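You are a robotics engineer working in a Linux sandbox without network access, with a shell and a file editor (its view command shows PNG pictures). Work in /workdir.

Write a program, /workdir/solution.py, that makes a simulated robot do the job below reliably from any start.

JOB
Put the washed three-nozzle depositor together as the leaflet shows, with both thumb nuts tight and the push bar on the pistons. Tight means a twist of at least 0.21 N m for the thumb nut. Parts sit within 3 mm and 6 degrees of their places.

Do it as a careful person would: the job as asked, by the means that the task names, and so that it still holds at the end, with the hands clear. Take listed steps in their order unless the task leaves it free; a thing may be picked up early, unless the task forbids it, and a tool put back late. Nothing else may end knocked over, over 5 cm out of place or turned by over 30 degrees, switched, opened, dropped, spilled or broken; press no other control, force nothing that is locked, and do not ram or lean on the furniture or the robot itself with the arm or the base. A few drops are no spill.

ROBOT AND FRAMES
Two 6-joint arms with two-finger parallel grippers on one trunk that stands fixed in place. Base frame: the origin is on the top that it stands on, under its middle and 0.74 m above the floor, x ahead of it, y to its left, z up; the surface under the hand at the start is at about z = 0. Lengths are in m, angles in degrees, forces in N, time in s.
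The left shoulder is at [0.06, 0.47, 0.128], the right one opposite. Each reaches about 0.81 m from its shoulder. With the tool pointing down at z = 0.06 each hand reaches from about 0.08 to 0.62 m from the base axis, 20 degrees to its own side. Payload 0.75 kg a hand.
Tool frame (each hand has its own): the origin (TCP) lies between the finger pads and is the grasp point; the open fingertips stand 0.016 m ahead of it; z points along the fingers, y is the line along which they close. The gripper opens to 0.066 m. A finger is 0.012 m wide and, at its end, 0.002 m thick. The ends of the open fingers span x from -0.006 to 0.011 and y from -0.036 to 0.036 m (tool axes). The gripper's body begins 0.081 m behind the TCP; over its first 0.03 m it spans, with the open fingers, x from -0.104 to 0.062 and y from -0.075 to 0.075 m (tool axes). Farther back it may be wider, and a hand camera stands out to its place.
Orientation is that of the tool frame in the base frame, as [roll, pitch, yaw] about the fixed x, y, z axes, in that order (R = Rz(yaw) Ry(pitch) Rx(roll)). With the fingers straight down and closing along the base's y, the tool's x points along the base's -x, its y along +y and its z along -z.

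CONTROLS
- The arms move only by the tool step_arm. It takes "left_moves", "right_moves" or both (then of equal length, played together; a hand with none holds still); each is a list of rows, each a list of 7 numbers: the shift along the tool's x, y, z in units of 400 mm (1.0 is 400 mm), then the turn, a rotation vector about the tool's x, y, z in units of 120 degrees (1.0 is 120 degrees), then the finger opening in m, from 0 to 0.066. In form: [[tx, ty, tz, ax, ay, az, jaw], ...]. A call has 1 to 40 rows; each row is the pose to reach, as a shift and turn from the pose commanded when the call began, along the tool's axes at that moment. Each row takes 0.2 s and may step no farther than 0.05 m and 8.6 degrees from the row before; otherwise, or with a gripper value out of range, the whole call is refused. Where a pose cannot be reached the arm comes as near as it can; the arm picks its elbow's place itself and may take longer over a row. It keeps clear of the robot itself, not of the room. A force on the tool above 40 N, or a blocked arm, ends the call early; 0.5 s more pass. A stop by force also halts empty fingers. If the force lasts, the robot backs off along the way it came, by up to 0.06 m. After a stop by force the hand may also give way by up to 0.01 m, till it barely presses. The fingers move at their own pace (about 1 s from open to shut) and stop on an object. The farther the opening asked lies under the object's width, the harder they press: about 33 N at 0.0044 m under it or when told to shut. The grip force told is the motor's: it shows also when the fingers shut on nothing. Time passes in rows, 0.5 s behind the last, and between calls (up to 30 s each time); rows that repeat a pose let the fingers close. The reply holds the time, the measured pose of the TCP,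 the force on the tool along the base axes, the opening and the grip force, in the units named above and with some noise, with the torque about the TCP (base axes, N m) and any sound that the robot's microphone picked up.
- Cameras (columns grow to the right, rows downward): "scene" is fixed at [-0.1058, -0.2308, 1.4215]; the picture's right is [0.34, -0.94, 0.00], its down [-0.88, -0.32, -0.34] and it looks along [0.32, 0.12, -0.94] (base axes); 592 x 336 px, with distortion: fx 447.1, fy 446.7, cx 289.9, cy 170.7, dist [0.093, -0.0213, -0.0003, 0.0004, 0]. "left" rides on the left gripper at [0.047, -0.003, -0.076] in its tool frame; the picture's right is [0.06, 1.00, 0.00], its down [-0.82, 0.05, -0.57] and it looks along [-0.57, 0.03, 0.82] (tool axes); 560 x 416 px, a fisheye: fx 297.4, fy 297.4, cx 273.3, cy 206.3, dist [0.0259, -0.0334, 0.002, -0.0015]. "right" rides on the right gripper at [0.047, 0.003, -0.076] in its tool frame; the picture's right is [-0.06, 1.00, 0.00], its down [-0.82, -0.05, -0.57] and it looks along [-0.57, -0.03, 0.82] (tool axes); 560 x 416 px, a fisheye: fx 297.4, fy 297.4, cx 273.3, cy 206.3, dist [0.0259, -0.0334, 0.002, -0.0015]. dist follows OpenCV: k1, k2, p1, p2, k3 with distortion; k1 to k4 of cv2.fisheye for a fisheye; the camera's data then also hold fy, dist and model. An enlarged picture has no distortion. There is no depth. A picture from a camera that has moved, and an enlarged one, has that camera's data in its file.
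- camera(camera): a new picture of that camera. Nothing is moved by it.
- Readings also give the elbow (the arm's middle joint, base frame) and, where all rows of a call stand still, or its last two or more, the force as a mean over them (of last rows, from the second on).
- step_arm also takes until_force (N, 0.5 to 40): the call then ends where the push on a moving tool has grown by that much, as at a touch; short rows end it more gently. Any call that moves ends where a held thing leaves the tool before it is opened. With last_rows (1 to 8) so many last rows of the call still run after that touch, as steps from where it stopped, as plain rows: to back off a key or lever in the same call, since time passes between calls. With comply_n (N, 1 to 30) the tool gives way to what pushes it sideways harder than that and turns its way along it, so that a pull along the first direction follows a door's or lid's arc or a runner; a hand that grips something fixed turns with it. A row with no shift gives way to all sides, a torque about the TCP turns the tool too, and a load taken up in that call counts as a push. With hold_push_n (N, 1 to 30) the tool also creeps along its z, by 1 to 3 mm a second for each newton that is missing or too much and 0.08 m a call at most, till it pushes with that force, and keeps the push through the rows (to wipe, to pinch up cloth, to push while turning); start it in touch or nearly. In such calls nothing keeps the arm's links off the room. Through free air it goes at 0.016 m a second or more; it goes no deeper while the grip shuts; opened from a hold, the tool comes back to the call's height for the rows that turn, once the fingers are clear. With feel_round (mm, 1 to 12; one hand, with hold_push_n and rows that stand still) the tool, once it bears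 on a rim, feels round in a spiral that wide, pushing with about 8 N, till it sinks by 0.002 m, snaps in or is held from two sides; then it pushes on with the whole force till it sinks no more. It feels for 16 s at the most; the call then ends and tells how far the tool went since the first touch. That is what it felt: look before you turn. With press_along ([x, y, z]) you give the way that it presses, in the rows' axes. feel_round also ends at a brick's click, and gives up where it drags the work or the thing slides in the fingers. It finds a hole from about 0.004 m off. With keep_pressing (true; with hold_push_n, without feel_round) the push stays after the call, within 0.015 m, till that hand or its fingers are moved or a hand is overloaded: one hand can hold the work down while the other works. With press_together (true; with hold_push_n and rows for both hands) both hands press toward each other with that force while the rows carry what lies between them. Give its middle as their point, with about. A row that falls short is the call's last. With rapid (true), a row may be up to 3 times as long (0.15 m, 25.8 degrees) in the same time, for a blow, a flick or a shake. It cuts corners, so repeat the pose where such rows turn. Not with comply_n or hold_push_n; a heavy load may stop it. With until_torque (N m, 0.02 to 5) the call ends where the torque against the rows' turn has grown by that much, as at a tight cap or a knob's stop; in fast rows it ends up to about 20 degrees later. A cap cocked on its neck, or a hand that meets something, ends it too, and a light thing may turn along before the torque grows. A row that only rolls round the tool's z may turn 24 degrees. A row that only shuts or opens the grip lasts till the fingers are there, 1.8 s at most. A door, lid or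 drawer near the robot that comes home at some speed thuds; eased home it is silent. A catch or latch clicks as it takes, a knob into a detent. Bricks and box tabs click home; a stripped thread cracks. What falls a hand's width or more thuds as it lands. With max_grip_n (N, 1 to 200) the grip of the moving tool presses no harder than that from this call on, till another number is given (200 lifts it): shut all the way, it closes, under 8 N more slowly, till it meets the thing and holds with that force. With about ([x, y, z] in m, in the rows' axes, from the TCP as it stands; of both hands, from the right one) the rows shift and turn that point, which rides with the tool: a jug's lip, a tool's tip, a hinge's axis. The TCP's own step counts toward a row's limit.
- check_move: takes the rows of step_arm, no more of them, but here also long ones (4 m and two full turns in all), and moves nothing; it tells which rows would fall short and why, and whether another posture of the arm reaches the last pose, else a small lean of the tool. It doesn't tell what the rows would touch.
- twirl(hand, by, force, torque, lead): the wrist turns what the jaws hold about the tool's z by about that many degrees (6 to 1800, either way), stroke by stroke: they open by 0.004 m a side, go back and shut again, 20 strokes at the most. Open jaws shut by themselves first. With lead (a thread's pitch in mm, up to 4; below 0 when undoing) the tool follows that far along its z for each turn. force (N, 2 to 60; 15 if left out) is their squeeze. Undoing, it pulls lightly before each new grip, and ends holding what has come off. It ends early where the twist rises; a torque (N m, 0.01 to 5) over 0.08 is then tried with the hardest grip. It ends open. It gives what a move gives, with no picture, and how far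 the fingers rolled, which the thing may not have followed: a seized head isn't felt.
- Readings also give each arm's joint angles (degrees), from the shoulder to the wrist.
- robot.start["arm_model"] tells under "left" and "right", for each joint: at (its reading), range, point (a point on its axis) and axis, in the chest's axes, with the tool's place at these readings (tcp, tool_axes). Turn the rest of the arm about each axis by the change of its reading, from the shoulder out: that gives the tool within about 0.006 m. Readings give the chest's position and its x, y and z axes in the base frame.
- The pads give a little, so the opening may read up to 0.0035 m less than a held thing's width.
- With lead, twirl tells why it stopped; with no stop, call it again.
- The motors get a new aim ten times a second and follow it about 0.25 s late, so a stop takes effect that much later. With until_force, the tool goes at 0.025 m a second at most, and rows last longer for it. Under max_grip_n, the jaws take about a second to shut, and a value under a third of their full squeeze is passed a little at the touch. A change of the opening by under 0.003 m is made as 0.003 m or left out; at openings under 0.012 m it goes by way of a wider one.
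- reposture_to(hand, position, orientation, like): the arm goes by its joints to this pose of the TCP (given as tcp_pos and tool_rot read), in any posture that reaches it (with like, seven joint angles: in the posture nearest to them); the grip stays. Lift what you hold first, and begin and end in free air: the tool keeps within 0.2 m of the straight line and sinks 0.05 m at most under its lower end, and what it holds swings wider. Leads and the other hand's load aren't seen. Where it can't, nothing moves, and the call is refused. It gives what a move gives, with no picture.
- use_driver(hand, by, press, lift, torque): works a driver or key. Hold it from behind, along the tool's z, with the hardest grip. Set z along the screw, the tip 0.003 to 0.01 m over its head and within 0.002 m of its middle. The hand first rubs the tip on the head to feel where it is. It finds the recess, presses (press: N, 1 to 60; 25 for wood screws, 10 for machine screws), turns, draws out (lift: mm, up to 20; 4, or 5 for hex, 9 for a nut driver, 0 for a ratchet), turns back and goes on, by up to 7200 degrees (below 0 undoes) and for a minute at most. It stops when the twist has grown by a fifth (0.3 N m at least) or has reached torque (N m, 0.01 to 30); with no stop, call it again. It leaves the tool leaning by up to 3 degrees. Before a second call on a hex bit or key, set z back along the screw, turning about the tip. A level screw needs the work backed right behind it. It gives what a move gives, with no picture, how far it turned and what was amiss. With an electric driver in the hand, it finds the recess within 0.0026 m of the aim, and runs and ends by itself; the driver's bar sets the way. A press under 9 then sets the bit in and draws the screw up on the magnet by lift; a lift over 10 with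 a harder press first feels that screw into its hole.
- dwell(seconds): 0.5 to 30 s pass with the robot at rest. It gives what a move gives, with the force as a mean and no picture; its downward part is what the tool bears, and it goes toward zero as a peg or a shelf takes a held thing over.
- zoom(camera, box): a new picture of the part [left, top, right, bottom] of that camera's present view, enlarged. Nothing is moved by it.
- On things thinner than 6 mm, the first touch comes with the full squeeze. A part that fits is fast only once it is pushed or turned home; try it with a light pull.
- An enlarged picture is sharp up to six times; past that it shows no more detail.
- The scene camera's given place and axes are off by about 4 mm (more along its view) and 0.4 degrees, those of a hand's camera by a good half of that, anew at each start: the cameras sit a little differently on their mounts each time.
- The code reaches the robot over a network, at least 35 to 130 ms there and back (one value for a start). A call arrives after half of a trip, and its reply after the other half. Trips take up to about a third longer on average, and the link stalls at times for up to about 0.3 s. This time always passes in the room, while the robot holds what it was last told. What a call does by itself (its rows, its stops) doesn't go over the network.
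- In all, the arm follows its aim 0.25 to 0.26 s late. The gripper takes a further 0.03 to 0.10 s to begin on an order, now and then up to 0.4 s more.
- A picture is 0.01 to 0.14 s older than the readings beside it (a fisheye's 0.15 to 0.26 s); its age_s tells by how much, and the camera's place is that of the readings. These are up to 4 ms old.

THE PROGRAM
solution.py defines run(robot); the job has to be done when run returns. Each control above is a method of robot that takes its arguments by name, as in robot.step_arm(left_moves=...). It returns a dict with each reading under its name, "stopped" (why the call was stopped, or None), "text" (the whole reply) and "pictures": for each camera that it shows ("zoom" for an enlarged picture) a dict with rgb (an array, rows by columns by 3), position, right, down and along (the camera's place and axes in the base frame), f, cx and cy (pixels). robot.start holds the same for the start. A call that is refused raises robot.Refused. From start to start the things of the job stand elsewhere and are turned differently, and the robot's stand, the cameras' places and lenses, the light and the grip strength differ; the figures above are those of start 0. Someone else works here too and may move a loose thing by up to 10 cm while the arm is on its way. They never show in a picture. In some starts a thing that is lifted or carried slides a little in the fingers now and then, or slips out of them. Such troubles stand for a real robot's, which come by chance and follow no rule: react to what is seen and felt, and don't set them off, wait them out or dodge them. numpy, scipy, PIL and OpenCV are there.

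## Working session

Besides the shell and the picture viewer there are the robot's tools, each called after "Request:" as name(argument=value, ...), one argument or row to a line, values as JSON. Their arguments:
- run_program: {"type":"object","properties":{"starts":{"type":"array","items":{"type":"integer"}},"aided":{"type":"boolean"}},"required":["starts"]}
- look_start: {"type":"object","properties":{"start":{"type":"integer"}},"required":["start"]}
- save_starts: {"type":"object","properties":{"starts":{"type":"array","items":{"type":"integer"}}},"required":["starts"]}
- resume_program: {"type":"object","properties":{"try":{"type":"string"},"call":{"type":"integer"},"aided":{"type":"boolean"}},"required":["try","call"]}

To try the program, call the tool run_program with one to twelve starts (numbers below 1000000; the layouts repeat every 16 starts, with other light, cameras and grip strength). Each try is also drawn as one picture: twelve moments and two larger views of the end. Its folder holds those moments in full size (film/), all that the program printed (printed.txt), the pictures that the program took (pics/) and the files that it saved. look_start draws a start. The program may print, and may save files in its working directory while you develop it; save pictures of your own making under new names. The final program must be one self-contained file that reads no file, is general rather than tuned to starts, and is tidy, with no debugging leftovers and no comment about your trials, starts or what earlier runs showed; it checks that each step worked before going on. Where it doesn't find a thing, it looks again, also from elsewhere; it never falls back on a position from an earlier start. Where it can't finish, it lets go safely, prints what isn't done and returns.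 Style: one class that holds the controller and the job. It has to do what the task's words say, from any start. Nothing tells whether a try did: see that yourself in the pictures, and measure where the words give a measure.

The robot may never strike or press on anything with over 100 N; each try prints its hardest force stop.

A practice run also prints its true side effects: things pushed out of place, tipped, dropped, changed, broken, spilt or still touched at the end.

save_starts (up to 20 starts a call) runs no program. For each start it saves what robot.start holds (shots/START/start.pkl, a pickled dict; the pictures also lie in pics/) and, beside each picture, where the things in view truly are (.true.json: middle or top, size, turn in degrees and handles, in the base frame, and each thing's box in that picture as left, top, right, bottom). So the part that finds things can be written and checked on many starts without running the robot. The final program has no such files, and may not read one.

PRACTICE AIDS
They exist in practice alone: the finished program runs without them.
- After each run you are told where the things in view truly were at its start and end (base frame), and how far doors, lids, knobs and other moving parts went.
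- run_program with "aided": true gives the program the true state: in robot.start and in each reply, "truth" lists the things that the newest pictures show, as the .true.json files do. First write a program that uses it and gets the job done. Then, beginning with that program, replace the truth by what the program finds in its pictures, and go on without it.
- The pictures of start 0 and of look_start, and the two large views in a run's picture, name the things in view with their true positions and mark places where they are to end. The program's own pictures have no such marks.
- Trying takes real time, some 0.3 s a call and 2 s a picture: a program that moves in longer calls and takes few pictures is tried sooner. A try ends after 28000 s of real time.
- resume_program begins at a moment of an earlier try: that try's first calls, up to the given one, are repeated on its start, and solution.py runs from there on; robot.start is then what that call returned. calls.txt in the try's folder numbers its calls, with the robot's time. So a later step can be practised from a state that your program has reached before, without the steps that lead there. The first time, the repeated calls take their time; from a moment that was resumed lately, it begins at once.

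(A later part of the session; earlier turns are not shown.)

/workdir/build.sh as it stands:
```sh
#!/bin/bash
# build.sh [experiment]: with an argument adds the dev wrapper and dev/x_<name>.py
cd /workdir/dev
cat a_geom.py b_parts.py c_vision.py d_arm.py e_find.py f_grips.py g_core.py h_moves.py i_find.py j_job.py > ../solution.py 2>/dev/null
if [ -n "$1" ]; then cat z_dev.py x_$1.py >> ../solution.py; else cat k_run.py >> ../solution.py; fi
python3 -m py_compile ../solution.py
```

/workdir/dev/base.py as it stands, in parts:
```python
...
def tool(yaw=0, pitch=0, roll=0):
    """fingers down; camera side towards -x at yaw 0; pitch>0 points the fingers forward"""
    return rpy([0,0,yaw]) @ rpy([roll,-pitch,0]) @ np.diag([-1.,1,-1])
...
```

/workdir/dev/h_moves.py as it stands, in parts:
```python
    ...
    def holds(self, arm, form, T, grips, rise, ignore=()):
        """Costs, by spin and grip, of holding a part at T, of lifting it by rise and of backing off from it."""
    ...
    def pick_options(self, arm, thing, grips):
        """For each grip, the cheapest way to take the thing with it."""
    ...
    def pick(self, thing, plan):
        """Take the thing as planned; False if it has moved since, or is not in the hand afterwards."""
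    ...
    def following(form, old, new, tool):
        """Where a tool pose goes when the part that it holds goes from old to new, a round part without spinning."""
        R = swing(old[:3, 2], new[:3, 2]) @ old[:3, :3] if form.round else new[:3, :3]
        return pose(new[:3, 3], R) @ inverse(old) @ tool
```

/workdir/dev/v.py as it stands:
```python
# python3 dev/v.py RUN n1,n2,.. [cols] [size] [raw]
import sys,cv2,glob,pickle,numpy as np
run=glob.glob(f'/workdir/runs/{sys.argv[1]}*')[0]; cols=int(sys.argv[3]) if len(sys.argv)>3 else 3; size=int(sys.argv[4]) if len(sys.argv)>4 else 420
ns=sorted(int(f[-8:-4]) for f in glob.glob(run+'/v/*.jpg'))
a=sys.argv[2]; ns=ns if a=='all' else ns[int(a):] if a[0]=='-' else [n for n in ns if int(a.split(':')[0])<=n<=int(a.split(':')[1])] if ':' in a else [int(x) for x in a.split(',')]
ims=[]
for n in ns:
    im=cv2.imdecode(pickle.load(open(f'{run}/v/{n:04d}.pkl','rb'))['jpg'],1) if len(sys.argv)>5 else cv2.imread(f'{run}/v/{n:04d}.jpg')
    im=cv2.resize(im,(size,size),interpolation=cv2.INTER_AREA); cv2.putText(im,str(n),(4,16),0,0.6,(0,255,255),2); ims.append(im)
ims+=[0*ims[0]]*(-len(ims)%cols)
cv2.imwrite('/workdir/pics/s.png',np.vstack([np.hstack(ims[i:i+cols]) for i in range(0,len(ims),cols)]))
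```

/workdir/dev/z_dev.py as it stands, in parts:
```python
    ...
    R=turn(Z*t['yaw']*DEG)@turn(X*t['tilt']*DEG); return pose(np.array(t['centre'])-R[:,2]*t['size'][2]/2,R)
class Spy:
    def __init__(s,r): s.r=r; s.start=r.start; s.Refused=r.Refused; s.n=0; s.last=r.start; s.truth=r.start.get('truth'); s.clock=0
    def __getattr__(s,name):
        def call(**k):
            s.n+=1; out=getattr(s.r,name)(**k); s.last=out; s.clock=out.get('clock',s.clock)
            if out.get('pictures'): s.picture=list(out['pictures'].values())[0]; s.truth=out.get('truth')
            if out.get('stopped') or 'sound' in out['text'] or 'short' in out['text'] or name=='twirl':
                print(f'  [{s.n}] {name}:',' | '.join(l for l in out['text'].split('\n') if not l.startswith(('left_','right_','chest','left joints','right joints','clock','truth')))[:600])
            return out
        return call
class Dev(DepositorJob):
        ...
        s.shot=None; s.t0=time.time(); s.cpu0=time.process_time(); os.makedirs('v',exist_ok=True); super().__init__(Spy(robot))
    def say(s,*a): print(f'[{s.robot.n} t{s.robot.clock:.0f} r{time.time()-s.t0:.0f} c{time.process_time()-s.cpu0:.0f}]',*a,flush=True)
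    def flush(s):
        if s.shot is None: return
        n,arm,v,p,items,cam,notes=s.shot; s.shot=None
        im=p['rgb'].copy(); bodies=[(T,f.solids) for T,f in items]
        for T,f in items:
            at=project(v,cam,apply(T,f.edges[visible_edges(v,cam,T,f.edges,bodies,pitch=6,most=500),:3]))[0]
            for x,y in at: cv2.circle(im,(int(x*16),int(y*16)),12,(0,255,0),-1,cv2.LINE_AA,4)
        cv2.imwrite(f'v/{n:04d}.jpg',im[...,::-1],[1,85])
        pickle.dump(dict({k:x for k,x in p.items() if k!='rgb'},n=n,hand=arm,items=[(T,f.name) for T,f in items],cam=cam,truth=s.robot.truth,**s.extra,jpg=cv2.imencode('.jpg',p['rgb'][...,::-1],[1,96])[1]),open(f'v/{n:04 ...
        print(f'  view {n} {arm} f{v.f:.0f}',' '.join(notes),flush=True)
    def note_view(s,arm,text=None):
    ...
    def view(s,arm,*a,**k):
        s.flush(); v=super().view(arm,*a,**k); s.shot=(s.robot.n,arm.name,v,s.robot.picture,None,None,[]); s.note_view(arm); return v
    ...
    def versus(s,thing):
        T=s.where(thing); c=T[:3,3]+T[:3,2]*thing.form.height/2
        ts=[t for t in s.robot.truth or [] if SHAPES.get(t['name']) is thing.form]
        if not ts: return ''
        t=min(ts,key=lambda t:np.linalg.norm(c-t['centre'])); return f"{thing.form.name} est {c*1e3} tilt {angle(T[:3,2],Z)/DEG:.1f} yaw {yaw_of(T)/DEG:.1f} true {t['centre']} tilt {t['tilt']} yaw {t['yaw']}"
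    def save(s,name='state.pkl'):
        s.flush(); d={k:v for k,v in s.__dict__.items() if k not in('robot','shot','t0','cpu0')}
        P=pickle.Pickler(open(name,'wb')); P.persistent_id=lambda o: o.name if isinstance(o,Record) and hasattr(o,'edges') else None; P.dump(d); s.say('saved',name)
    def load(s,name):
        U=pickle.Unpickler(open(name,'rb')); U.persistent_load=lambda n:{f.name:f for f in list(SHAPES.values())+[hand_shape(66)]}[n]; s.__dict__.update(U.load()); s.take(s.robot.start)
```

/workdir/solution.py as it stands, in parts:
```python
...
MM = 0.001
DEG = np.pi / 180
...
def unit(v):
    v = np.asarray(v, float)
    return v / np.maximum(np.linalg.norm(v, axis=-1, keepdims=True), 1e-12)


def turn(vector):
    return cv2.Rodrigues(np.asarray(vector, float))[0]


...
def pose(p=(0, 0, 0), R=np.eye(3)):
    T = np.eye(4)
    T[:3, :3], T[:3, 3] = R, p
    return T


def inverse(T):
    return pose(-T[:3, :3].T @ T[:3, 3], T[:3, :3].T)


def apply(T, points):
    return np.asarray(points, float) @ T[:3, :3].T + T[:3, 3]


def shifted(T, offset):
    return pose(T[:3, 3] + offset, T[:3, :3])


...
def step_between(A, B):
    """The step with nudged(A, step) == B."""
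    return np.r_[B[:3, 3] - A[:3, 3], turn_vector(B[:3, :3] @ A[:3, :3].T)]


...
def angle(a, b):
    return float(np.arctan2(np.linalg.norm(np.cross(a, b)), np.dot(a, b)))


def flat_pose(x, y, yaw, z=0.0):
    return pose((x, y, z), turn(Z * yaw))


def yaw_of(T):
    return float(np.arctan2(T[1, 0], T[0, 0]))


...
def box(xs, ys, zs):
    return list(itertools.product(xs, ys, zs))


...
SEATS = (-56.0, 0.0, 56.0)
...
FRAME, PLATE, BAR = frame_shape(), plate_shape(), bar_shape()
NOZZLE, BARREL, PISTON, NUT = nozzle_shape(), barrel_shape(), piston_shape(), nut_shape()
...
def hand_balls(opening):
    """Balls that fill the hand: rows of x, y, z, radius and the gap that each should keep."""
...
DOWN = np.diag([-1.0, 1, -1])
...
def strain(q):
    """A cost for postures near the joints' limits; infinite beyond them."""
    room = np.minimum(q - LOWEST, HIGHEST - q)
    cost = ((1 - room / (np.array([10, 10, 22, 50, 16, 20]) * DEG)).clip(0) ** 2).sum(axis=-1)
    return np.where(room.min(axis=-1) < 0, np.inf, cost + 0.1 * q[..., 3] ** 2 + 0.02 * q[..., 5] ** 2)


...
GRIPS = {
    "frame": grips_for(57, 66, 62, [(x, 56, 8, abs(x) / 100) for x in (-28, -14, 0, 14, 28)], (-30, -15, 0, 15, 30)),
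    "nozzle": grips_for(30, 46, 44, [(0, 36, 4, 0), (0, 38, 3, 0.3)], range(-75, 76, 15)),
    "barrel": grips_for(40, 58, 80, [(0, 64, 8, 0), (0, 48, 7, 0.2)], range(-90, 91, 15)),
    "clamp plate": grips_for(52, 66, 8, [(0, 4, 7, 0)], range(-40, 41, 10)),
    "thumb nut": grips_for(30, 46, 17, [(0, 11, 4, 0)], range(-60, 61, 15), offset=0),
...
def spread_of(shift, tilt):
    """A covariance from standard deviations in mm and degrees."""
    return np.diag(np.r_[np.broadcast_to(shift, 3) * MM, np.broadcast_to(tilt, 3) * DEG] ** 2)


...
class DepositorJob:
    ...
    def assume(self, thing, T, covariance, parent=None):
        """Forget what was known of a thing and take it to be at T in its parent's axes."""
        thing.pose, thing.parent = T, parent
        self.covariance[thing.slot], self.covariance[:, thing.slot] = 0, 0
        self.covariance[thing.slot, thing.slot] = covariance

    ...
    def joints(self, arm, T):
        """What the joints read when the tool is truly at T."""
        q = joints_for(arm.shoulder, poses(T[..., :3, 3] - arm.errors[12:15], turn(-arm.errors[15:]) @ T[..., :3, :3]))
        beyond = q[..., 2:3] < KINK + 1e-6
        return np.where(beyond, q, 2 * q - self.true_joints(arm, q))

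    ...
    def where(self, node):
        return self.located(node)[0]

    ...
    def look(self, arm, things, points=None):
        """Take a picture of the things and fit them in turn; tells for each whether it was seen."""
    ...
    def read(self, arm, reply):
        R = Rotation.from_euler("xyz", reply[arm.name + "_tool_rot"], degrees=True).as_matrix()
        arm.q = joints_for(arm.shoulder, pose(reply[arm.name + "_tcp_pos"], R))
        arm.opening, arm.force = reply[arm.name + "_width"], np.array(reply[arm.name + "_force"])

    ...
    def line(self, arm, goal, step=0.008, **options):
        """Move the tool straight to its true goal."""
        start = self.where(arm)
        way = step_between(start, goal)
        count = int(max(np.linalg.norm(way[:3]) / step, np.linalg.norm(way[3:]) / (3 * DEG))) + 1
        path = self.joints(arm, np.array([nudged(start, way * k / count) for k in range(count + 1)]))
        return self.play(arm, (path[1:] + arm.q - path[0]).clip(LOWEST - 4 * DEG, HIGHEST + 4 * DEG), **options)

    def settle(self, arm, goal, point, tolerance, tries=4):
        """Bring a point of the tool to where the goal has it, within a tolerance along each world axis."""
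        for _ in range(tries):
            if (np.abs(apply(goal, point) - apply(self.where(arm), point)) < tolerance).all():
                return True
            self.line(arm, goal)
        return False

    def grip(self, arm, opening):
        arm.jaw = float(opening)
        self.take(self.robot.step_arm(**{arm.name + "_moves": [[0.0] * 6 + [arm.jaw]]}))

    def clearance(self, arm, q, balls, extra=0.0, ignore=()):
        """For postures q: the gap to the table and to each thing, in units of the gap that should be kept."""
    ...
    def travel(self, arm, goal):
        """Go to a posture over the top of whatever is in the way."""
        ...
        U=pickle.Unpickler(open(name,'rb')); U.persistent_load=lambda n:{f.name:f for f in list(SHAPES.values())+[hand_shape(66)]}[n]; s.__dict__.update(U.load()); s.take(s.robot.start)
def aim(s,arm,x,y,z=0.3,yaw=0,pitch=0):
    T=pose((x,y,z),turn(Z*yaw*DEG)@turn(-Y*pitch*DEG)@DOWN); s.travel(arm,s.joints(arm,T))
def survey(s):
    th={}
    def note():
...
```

View /workdir/pics/s.png

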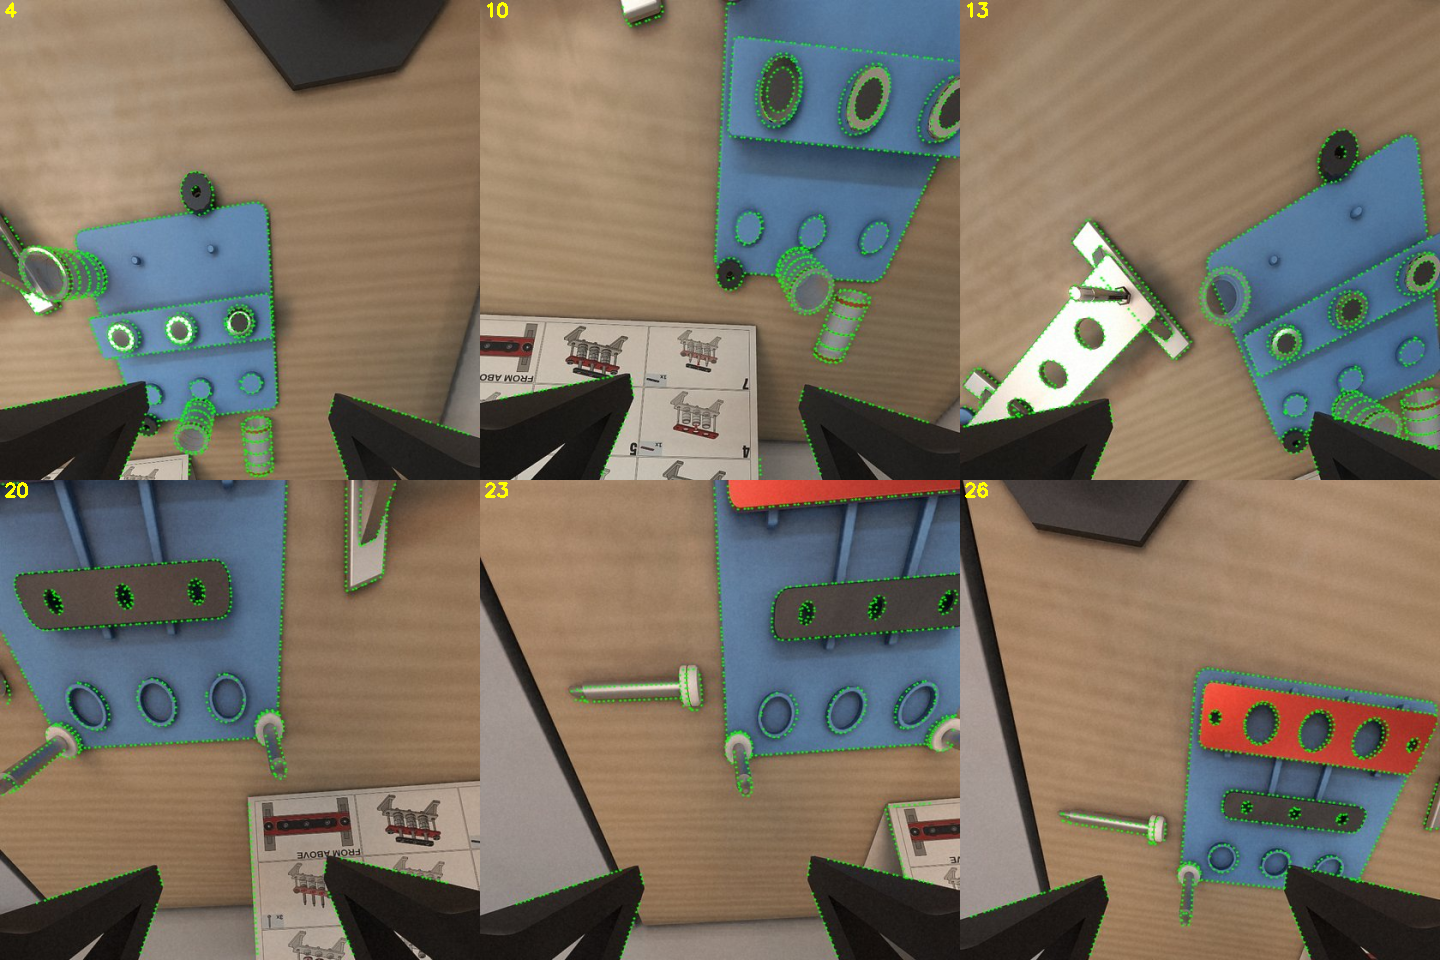

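```bash
cd /workdir
python3 - <<'E'
s=open('dev/z_dev.py').read()
s=s.replace("class Spy:","LOG=open('log.txt','w')\ndef log(*a,**k): print(*a,file=LOG,flush=True)\nclass Spy:").replace("                print(f'  [","                log(f'  [").replace("def say(s,*a): print(","def say(s,*a): log(").replace("        print(f'  view","        log(f'  view")
s+='''def aim(s,arm,x,y,z=0.3,yaw=0,pitch=0):
    T=pose((x,y,z),turn(Z*yaw*DEG)@turn(-Y*pitch*DEG)@DOWN); s.travel(arm,s.joints(arm,T))
def of(s,form): return [t for t in s.things if t.form is form]
'''
open('dev/z_dev.py','w').write(s)
s=open('dev/h_moves.py').read()
s+='''
    def tool_for(self, arm, target, near):
        """The tool pose, close to a planned one, that brings the held part to the target."""
        form, planned = arm.held.form, near @ arm.held.pose
        if not form.round and planned[:3, 0] @ target[:3, 0] < 0:
            target = target @ flat_pose(0, 0, np.pi)
        return self.following(form, planned, target, near)
'''
open('dev/h_moves.py','w').write(s)
E
cat > dev/x_2.py <<'E'
def plan(s,arm,thing,target,rise,ignore=()):
    grips=GRIPS[thing.form.name]; picks=s.pick_options(arm,thing,grips); cost,tools=s.holds(arm,thing.form,target,grips,rise,ignore=[thing,*ignore])
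    k=int(np.argmin([p.cost+cost[:,i].min() for i,p in enumerate(picks)])); p=picks[k]; p.end=tools[cost[:,k].argmin(),k]
    s.say('plan',thing.form.name,'tilt',np.degrees(angle(p.grip.tool[:3,2],-Z)).round(),'pinch',apply(p.grip.tool,p.grip.pinch)*1e3,'cost',round(p.cost,2),round(cost[:,k].min(),2)); return p
def lift(s,arm,h): s.line(arm,shifted(s.where(arm),Z*h)); s.say('lifted; width',arm.opening,'force',arm.force)
def put(s,arm,p,parent,seat,entry,also=(),over=0.002,step=0.003):
    thing=arm.held; target=lambda h:s.tool_for(arm,s.where(parent)@pose(Z*h)@seat,p.end)
    s.travel(arm,s.joints(arm,target(entry+0.02))); foot=thing.pose[:3,3]
    pts=lambda:np.vstack([apply(s.where(thing),thing.form.corners),apply(s.where(parent)@seat,box((-.05,.05),(-.05,.05),(0,)))])
    s.look(arm,[thing,parent,*also],pts()); s.line(arm,target(entry+0.006)); s.settle(arm,target(entry+0.004),foot,np.array([1,1,2.5])*MM)
    s.look(arm,[thing,parent,*also],pts()); foot=thing.pose[:3,3]; s.settle(arm,target(entry+0.003),foot,np.array([1,1,2.5])*MM)
    rel=lambda:(inverse(s.where(parent)@seat)@s.where(thing))
    s.say('in hand',step_between(inverse(p.grip.tool),thing.pose)[:3]*1e3,'at',rel()[:3,3]*1e3,'tilt',angle(rel()[:3,2],Z)/DEG)
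    stuck=0
    for k in range(40):
        h=rel()[2,3]; goal=max(h-step,-over)
        T=target(goal) if h>entry-0.002 else shifted(s.where(arm),Z*(goal-h))
        r=s.line(arm,T); s.say('  at',rel()[:3,3]*1e3,'force',arm.force,r or '')
        stuck=stuck+1 if h-rel()[2,3]<0.0005 else 0
        if stuck>=2 or rel()[2,3]<-over+0.0005 or r: break
def release(s,arm,p,parent,seat):
    thing=arm.held; s.grip(arm,p.grip.opening); arm.held=None; thing.seated=True
    s.assume(thing,seat,spread_of((.6,.6,.5),1),parent); s.line(arm,s.where(arm)@pose(-Z*p.grip.back)); s.look(arm,[parent,thing],apply(s.where(thing),box((-.05,.05),(-.05,.05),(0,thing.form.height)))); s.say(s.versus(thing),'| local',(thing.pose[:3,3]-seat[:3,3])*1e3)
def close(s,arm,P,R,dist,half,things=()):
    T=pose(np.array(P)-R@(np.array([0.047,0,-0.076])+unit([-0.17,0,1])*dist),R); q=s.joints(arm,T); s.say('close',strain(q),s.clearance(arm,q,hand_balls(66)).min())
    if np.isfinite(strain(q)): s.travel(arm,q); s.look(arm,list(things),P+np.array(box((-half,half),(-half,half),(0,)))); s.view(arm,P+np.array(box((-half,half),(-half,half),(0,)))*.4,0)
def tl(yaw,pitch=0): return turn(Z*yaw*DEG)@turn(-Y*pitch*DEG)@DOWN
def main(s):
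    s.load('/workdir/runs/010_start2/state.pkl'); L,R=s.left,s.right
    close(s,R,(0.383,-0.466,0.01),tl(0),0.16,0.065); close(s,R,(0.383,-0.466,0.01),tl(80),0.16,0.065)
    close(s,R,(0.439,-0.363,0.075),tl(0,40),0.2,0.05)
    aim(s,R,0.3,-0.3,0.3,40,45); s.look(R,[],np.array(box((.5,.7),(-.2,.26),(0,.26))))
    aim(s,R,0.5,-0.35,0.25,90,40); s.look(R,[],np.array(box((.5,.7),(-.2,.0),(0,.26))))
    aim(s,L,0.3,0.12,0.25,-60); aim(s,R,0.28,-0.25,0.27,90,50); s.look(R,[],apply(s.where(L),box((-.1,.1),(-.1,.1),(-.2,.02)))); s.say('left tool',s.where(L).round(4).tolist())
    aim(s,R,0.25,-0.45)
    frame=of(s,FRAME)[0]; target=flat_pose(0.235,0.025,25*DEG); p=plan(s,L,frame,target,0.01)
    s.say('pick',s.pick(frame,p),L.opening); lift(s,L,0.01); s.look(L,[frame]); s.say(s.versus(frame))
    s.line(L,shifted(s.tool_for(L,target,p.end),Z*0.008),step=0.004); s.look(L,[frame]); s.say(s.versus(frame))
    for k in range(4): s.line(L,shifted(s.where(L),-Z*0.003)); s.say(s.where(frame)[:3,3]*1e3,L.force)
    T=s.where(frame); s.grip(L,0.066); L.held=None; s.assume(frame,flat_pose(T[0,3],T[1,3],yaw_of(T)),spread_of((2,2,.3),(.1,.1,2)))
    s.line(L,s.where(L)@pose(-Z*0.04)); s.look(L,[frame]); s.say(s.versus(frame)); s.save('frame.pkl')
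    for x,t in zip(SEATS,of(s,NOZZLE)):
        seat=pose((x*MM,0,0.032)); p=plan(s,L,t,s.where(frame)@seat,0.05)
        ok=s.pick(t,p); s.say('pick',ok,L.opening)
        if not ok: break
        lift(s,L,0.04); put(s,L,p,frame,seat,0.03); release(s,L,p,frame,seat)
    s.save()
def run(robot):
    s=Dev(robot)
    try: main(s)
    except Exception: log(traceback.format_exc()); s.flush()
E
./build.sh 2
```

```text
(no output)
```

Request:
resume_program(
  try="010_start2",
  call=27,
  aided=true,
)

```text
start 2: the program crashed; ended at 35 s after 0 calls; force stops 0; side effects: none; picture: runs/011_start2/film.png
truly, at the start (base frame, m): depositor frame middle [0.253, 0.025, 0.086], turned -76.0 degrees; depositor nozzle middle [0.328, 0.362, 0.04], turned -90.0 degrees; depositor barrel middle [0.502, 0.367, 0.019], turned -91.0 degrees; depositor piston middle [0.439, -0.135, 0.074], turned -77.0 degrees; depositor nozzle middle [0.328, 0.3, 0.04], turned -90.0 degrees; depositor barrel middle [0.442, 0.292, 0.048], turned 24.0 degrees; depositor piston middle [0.383, -0.466, 0.011], turned -8.0 degrees; depositor nozzle middle [0.328, 0.238, 0.04], turned -90.0 degrees; depositor barrel middle [0.268, 0.202, 0.048], turned 59.0 degrees; depositor piston middle [0.439, -0.363, 0.074], turned -164.0 degrees; clamp plate middle [0.268, -0.25, 0.024], turned -90.0 degrees; push bar middle [0.344, -0.25, 0.027], turned -90.0 degrees; thumb nut middle [0.219, 0.334, 0.01], turned 109.0 degrees; thumb nut middle [0.449, 0.217, 0.017], turned -92.0 degrees; piston drainer middle [0.34, -0.25, 0.01], turned -90.0 degrees; depositor leaflet middle [0.611, 0.051, 0.133], turned -89.0 degrees
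truly, at the end (base frame, m): depositor frame middle [0.253, 0.025, 0.086], turned -76.0 degrees; depositor nozzle middle [0.328, 0.362, 0.04], turned -90.0 degrees; depositor barrel middle [0.502, 0.367, 0.019], turned -91.0 degrees; depositor piston middle [0.439, -0.135, 0.074], turned -77.0 degrees; depositor nozzle middle [0.328, 0.3, 0.04], turned -90.0 degrees; depositor barrel middle [0.442, 0.292, 0.048], turned 24.0 degrees; depositor piston middle [0.383, -0.466, 0.011], turned -8.0 degrees; depositor nozzle middle [0.328, 0.238, 0.04], turned -90.0 degrees; depositor barrel middle [0.268, 0.202, 0.048], turned 59.0 degrees; depositor piston middle [0.439, -0.363, 0.074], turned -164.0 degrees; clamp plate middle [0.268, -0.25, 0.024], turned -90.0 degrees; push bar middle [0.344, -0.25, 0.027], turned -90.0 degrees; thumb nut middle [0.219, 0.334, 0.01], turned 109.0 degrees; thumb nut middle [0.449, 0.217, 0.017], turned -92.0 degrees; barrel drainer middle [0.34, 0.3, 0.024], turned -90.0 degrees; piston drainer middle [0.34, -0.25, 0.01], turned -90.0 degrees
Traceback (most recent call last):
  File "solution.py", line 1157, in run
    s=Dev(robot)
  File "solution.py", line 1070, in __init__
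    s.shot=None; s.t0=time.time(); s.cpu0=time.process_time(); os.makedirs('v',exist_ok=True); super().__init__(Spy(robot))
                                                                                               ~~~~~~~~~~~~~~~~^^^^^^^^^^^^
  File "solution.py", line 719, in __init__
    self.left, self.right = self.arms = [self.new_arm(name, robot.start) for name in ("left", "right")]
                                         ~~~~~~~~~~~~^^^^^^^^^^^^^^^^^^^
  File "solution.py", line 737, in new_arm
    picture = start["pictures"][name]
              ~~~~~~~~~~~~~~~~~^^^^^^
KeyError: 'left'
```

```bash
cd /workdir; cut -c1-260 runs/011*/log.txt
```

```text
(no output)
```

```bash
cd /workdir; ls dev; cat build.sh; wc -l dev/*.py
```

```text
a_geom.py
b_parts.py
base.py
c_vision.py
cal1.py
cal10.py
cal11.py
cal2.py
cal3.py
cal4.py
cal5.py
cal6.py
cal7.pkl
cal7.py
cal8.py
cal9.py
cal_shapes.py
d_arm.py
e1.py
e2.py
e3.py
e4.py
e5.py
e6.py
e_find.py
f_grips.py
fing.py
fing2.py
g_core.py
h_moves.py
i_find.py
j_job.py
kin.py
lib.py
sheet.py
v.py
x_1.py
x_2.py
z_dev.py
#!/bin/bash
# build.sh [experiment]: with an argument adds the dev wrapper and dev/x_<name>.py
cd /workdir/dev
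cat a_geom.py b_parts.py c_vision.py d_arm.py e_find.py f_grips.py g_core.py h_moves.py i_find.py j_job.py > ../solution.py 2>/dev/null
if [ -n "$1" ]; then cat z_dev.py x_$1.py >> ../solution.py; else cat k_run.py >> ../solution.py; fi
python3 -m py_compile ../solution.py
   192 dev/a_geom.py
   135 dev/b_parts.py
    46 dev/base.py
   206 dev/c_vision.py
    26 dev/cal1.py
    10 dev/cal10.py
    15 dev/cal11.py
    25 dev/cal2.py
    18 dev/cal3.py
    13 dev/cal4.py
    20 dev/cal5.py
    15 dev/cal6.py
    33 dev/cal7.py
    32 dev/cal8.py
    11 dev/cal9.py
   129 dev/cal_shapes.py
   106 dev/d_arm.py
    17 dev/e1.py
    33 dev/e2.py
    37 dev/e3.py
    15 dev/e4.py
    19 dev/e5.py
    26 dev/e6.py
     0 dev/e_find.py
    57 dev/f_grips.py
    20 dev/fing.py
    38 dev/fing2.py
   274 dev/g_core.py
    77 dev/h_moves.py
     0 dev/i_find.py
     0 dev/j_job.py
    34 dev/kin.py
    49 dev/lib.py
    17 dev/sheet.py
    11 dev/v.py
    27 dev/x_1.py
    51 dev/x_2.py
    61 dev/z_dev.py
  1895 total
```

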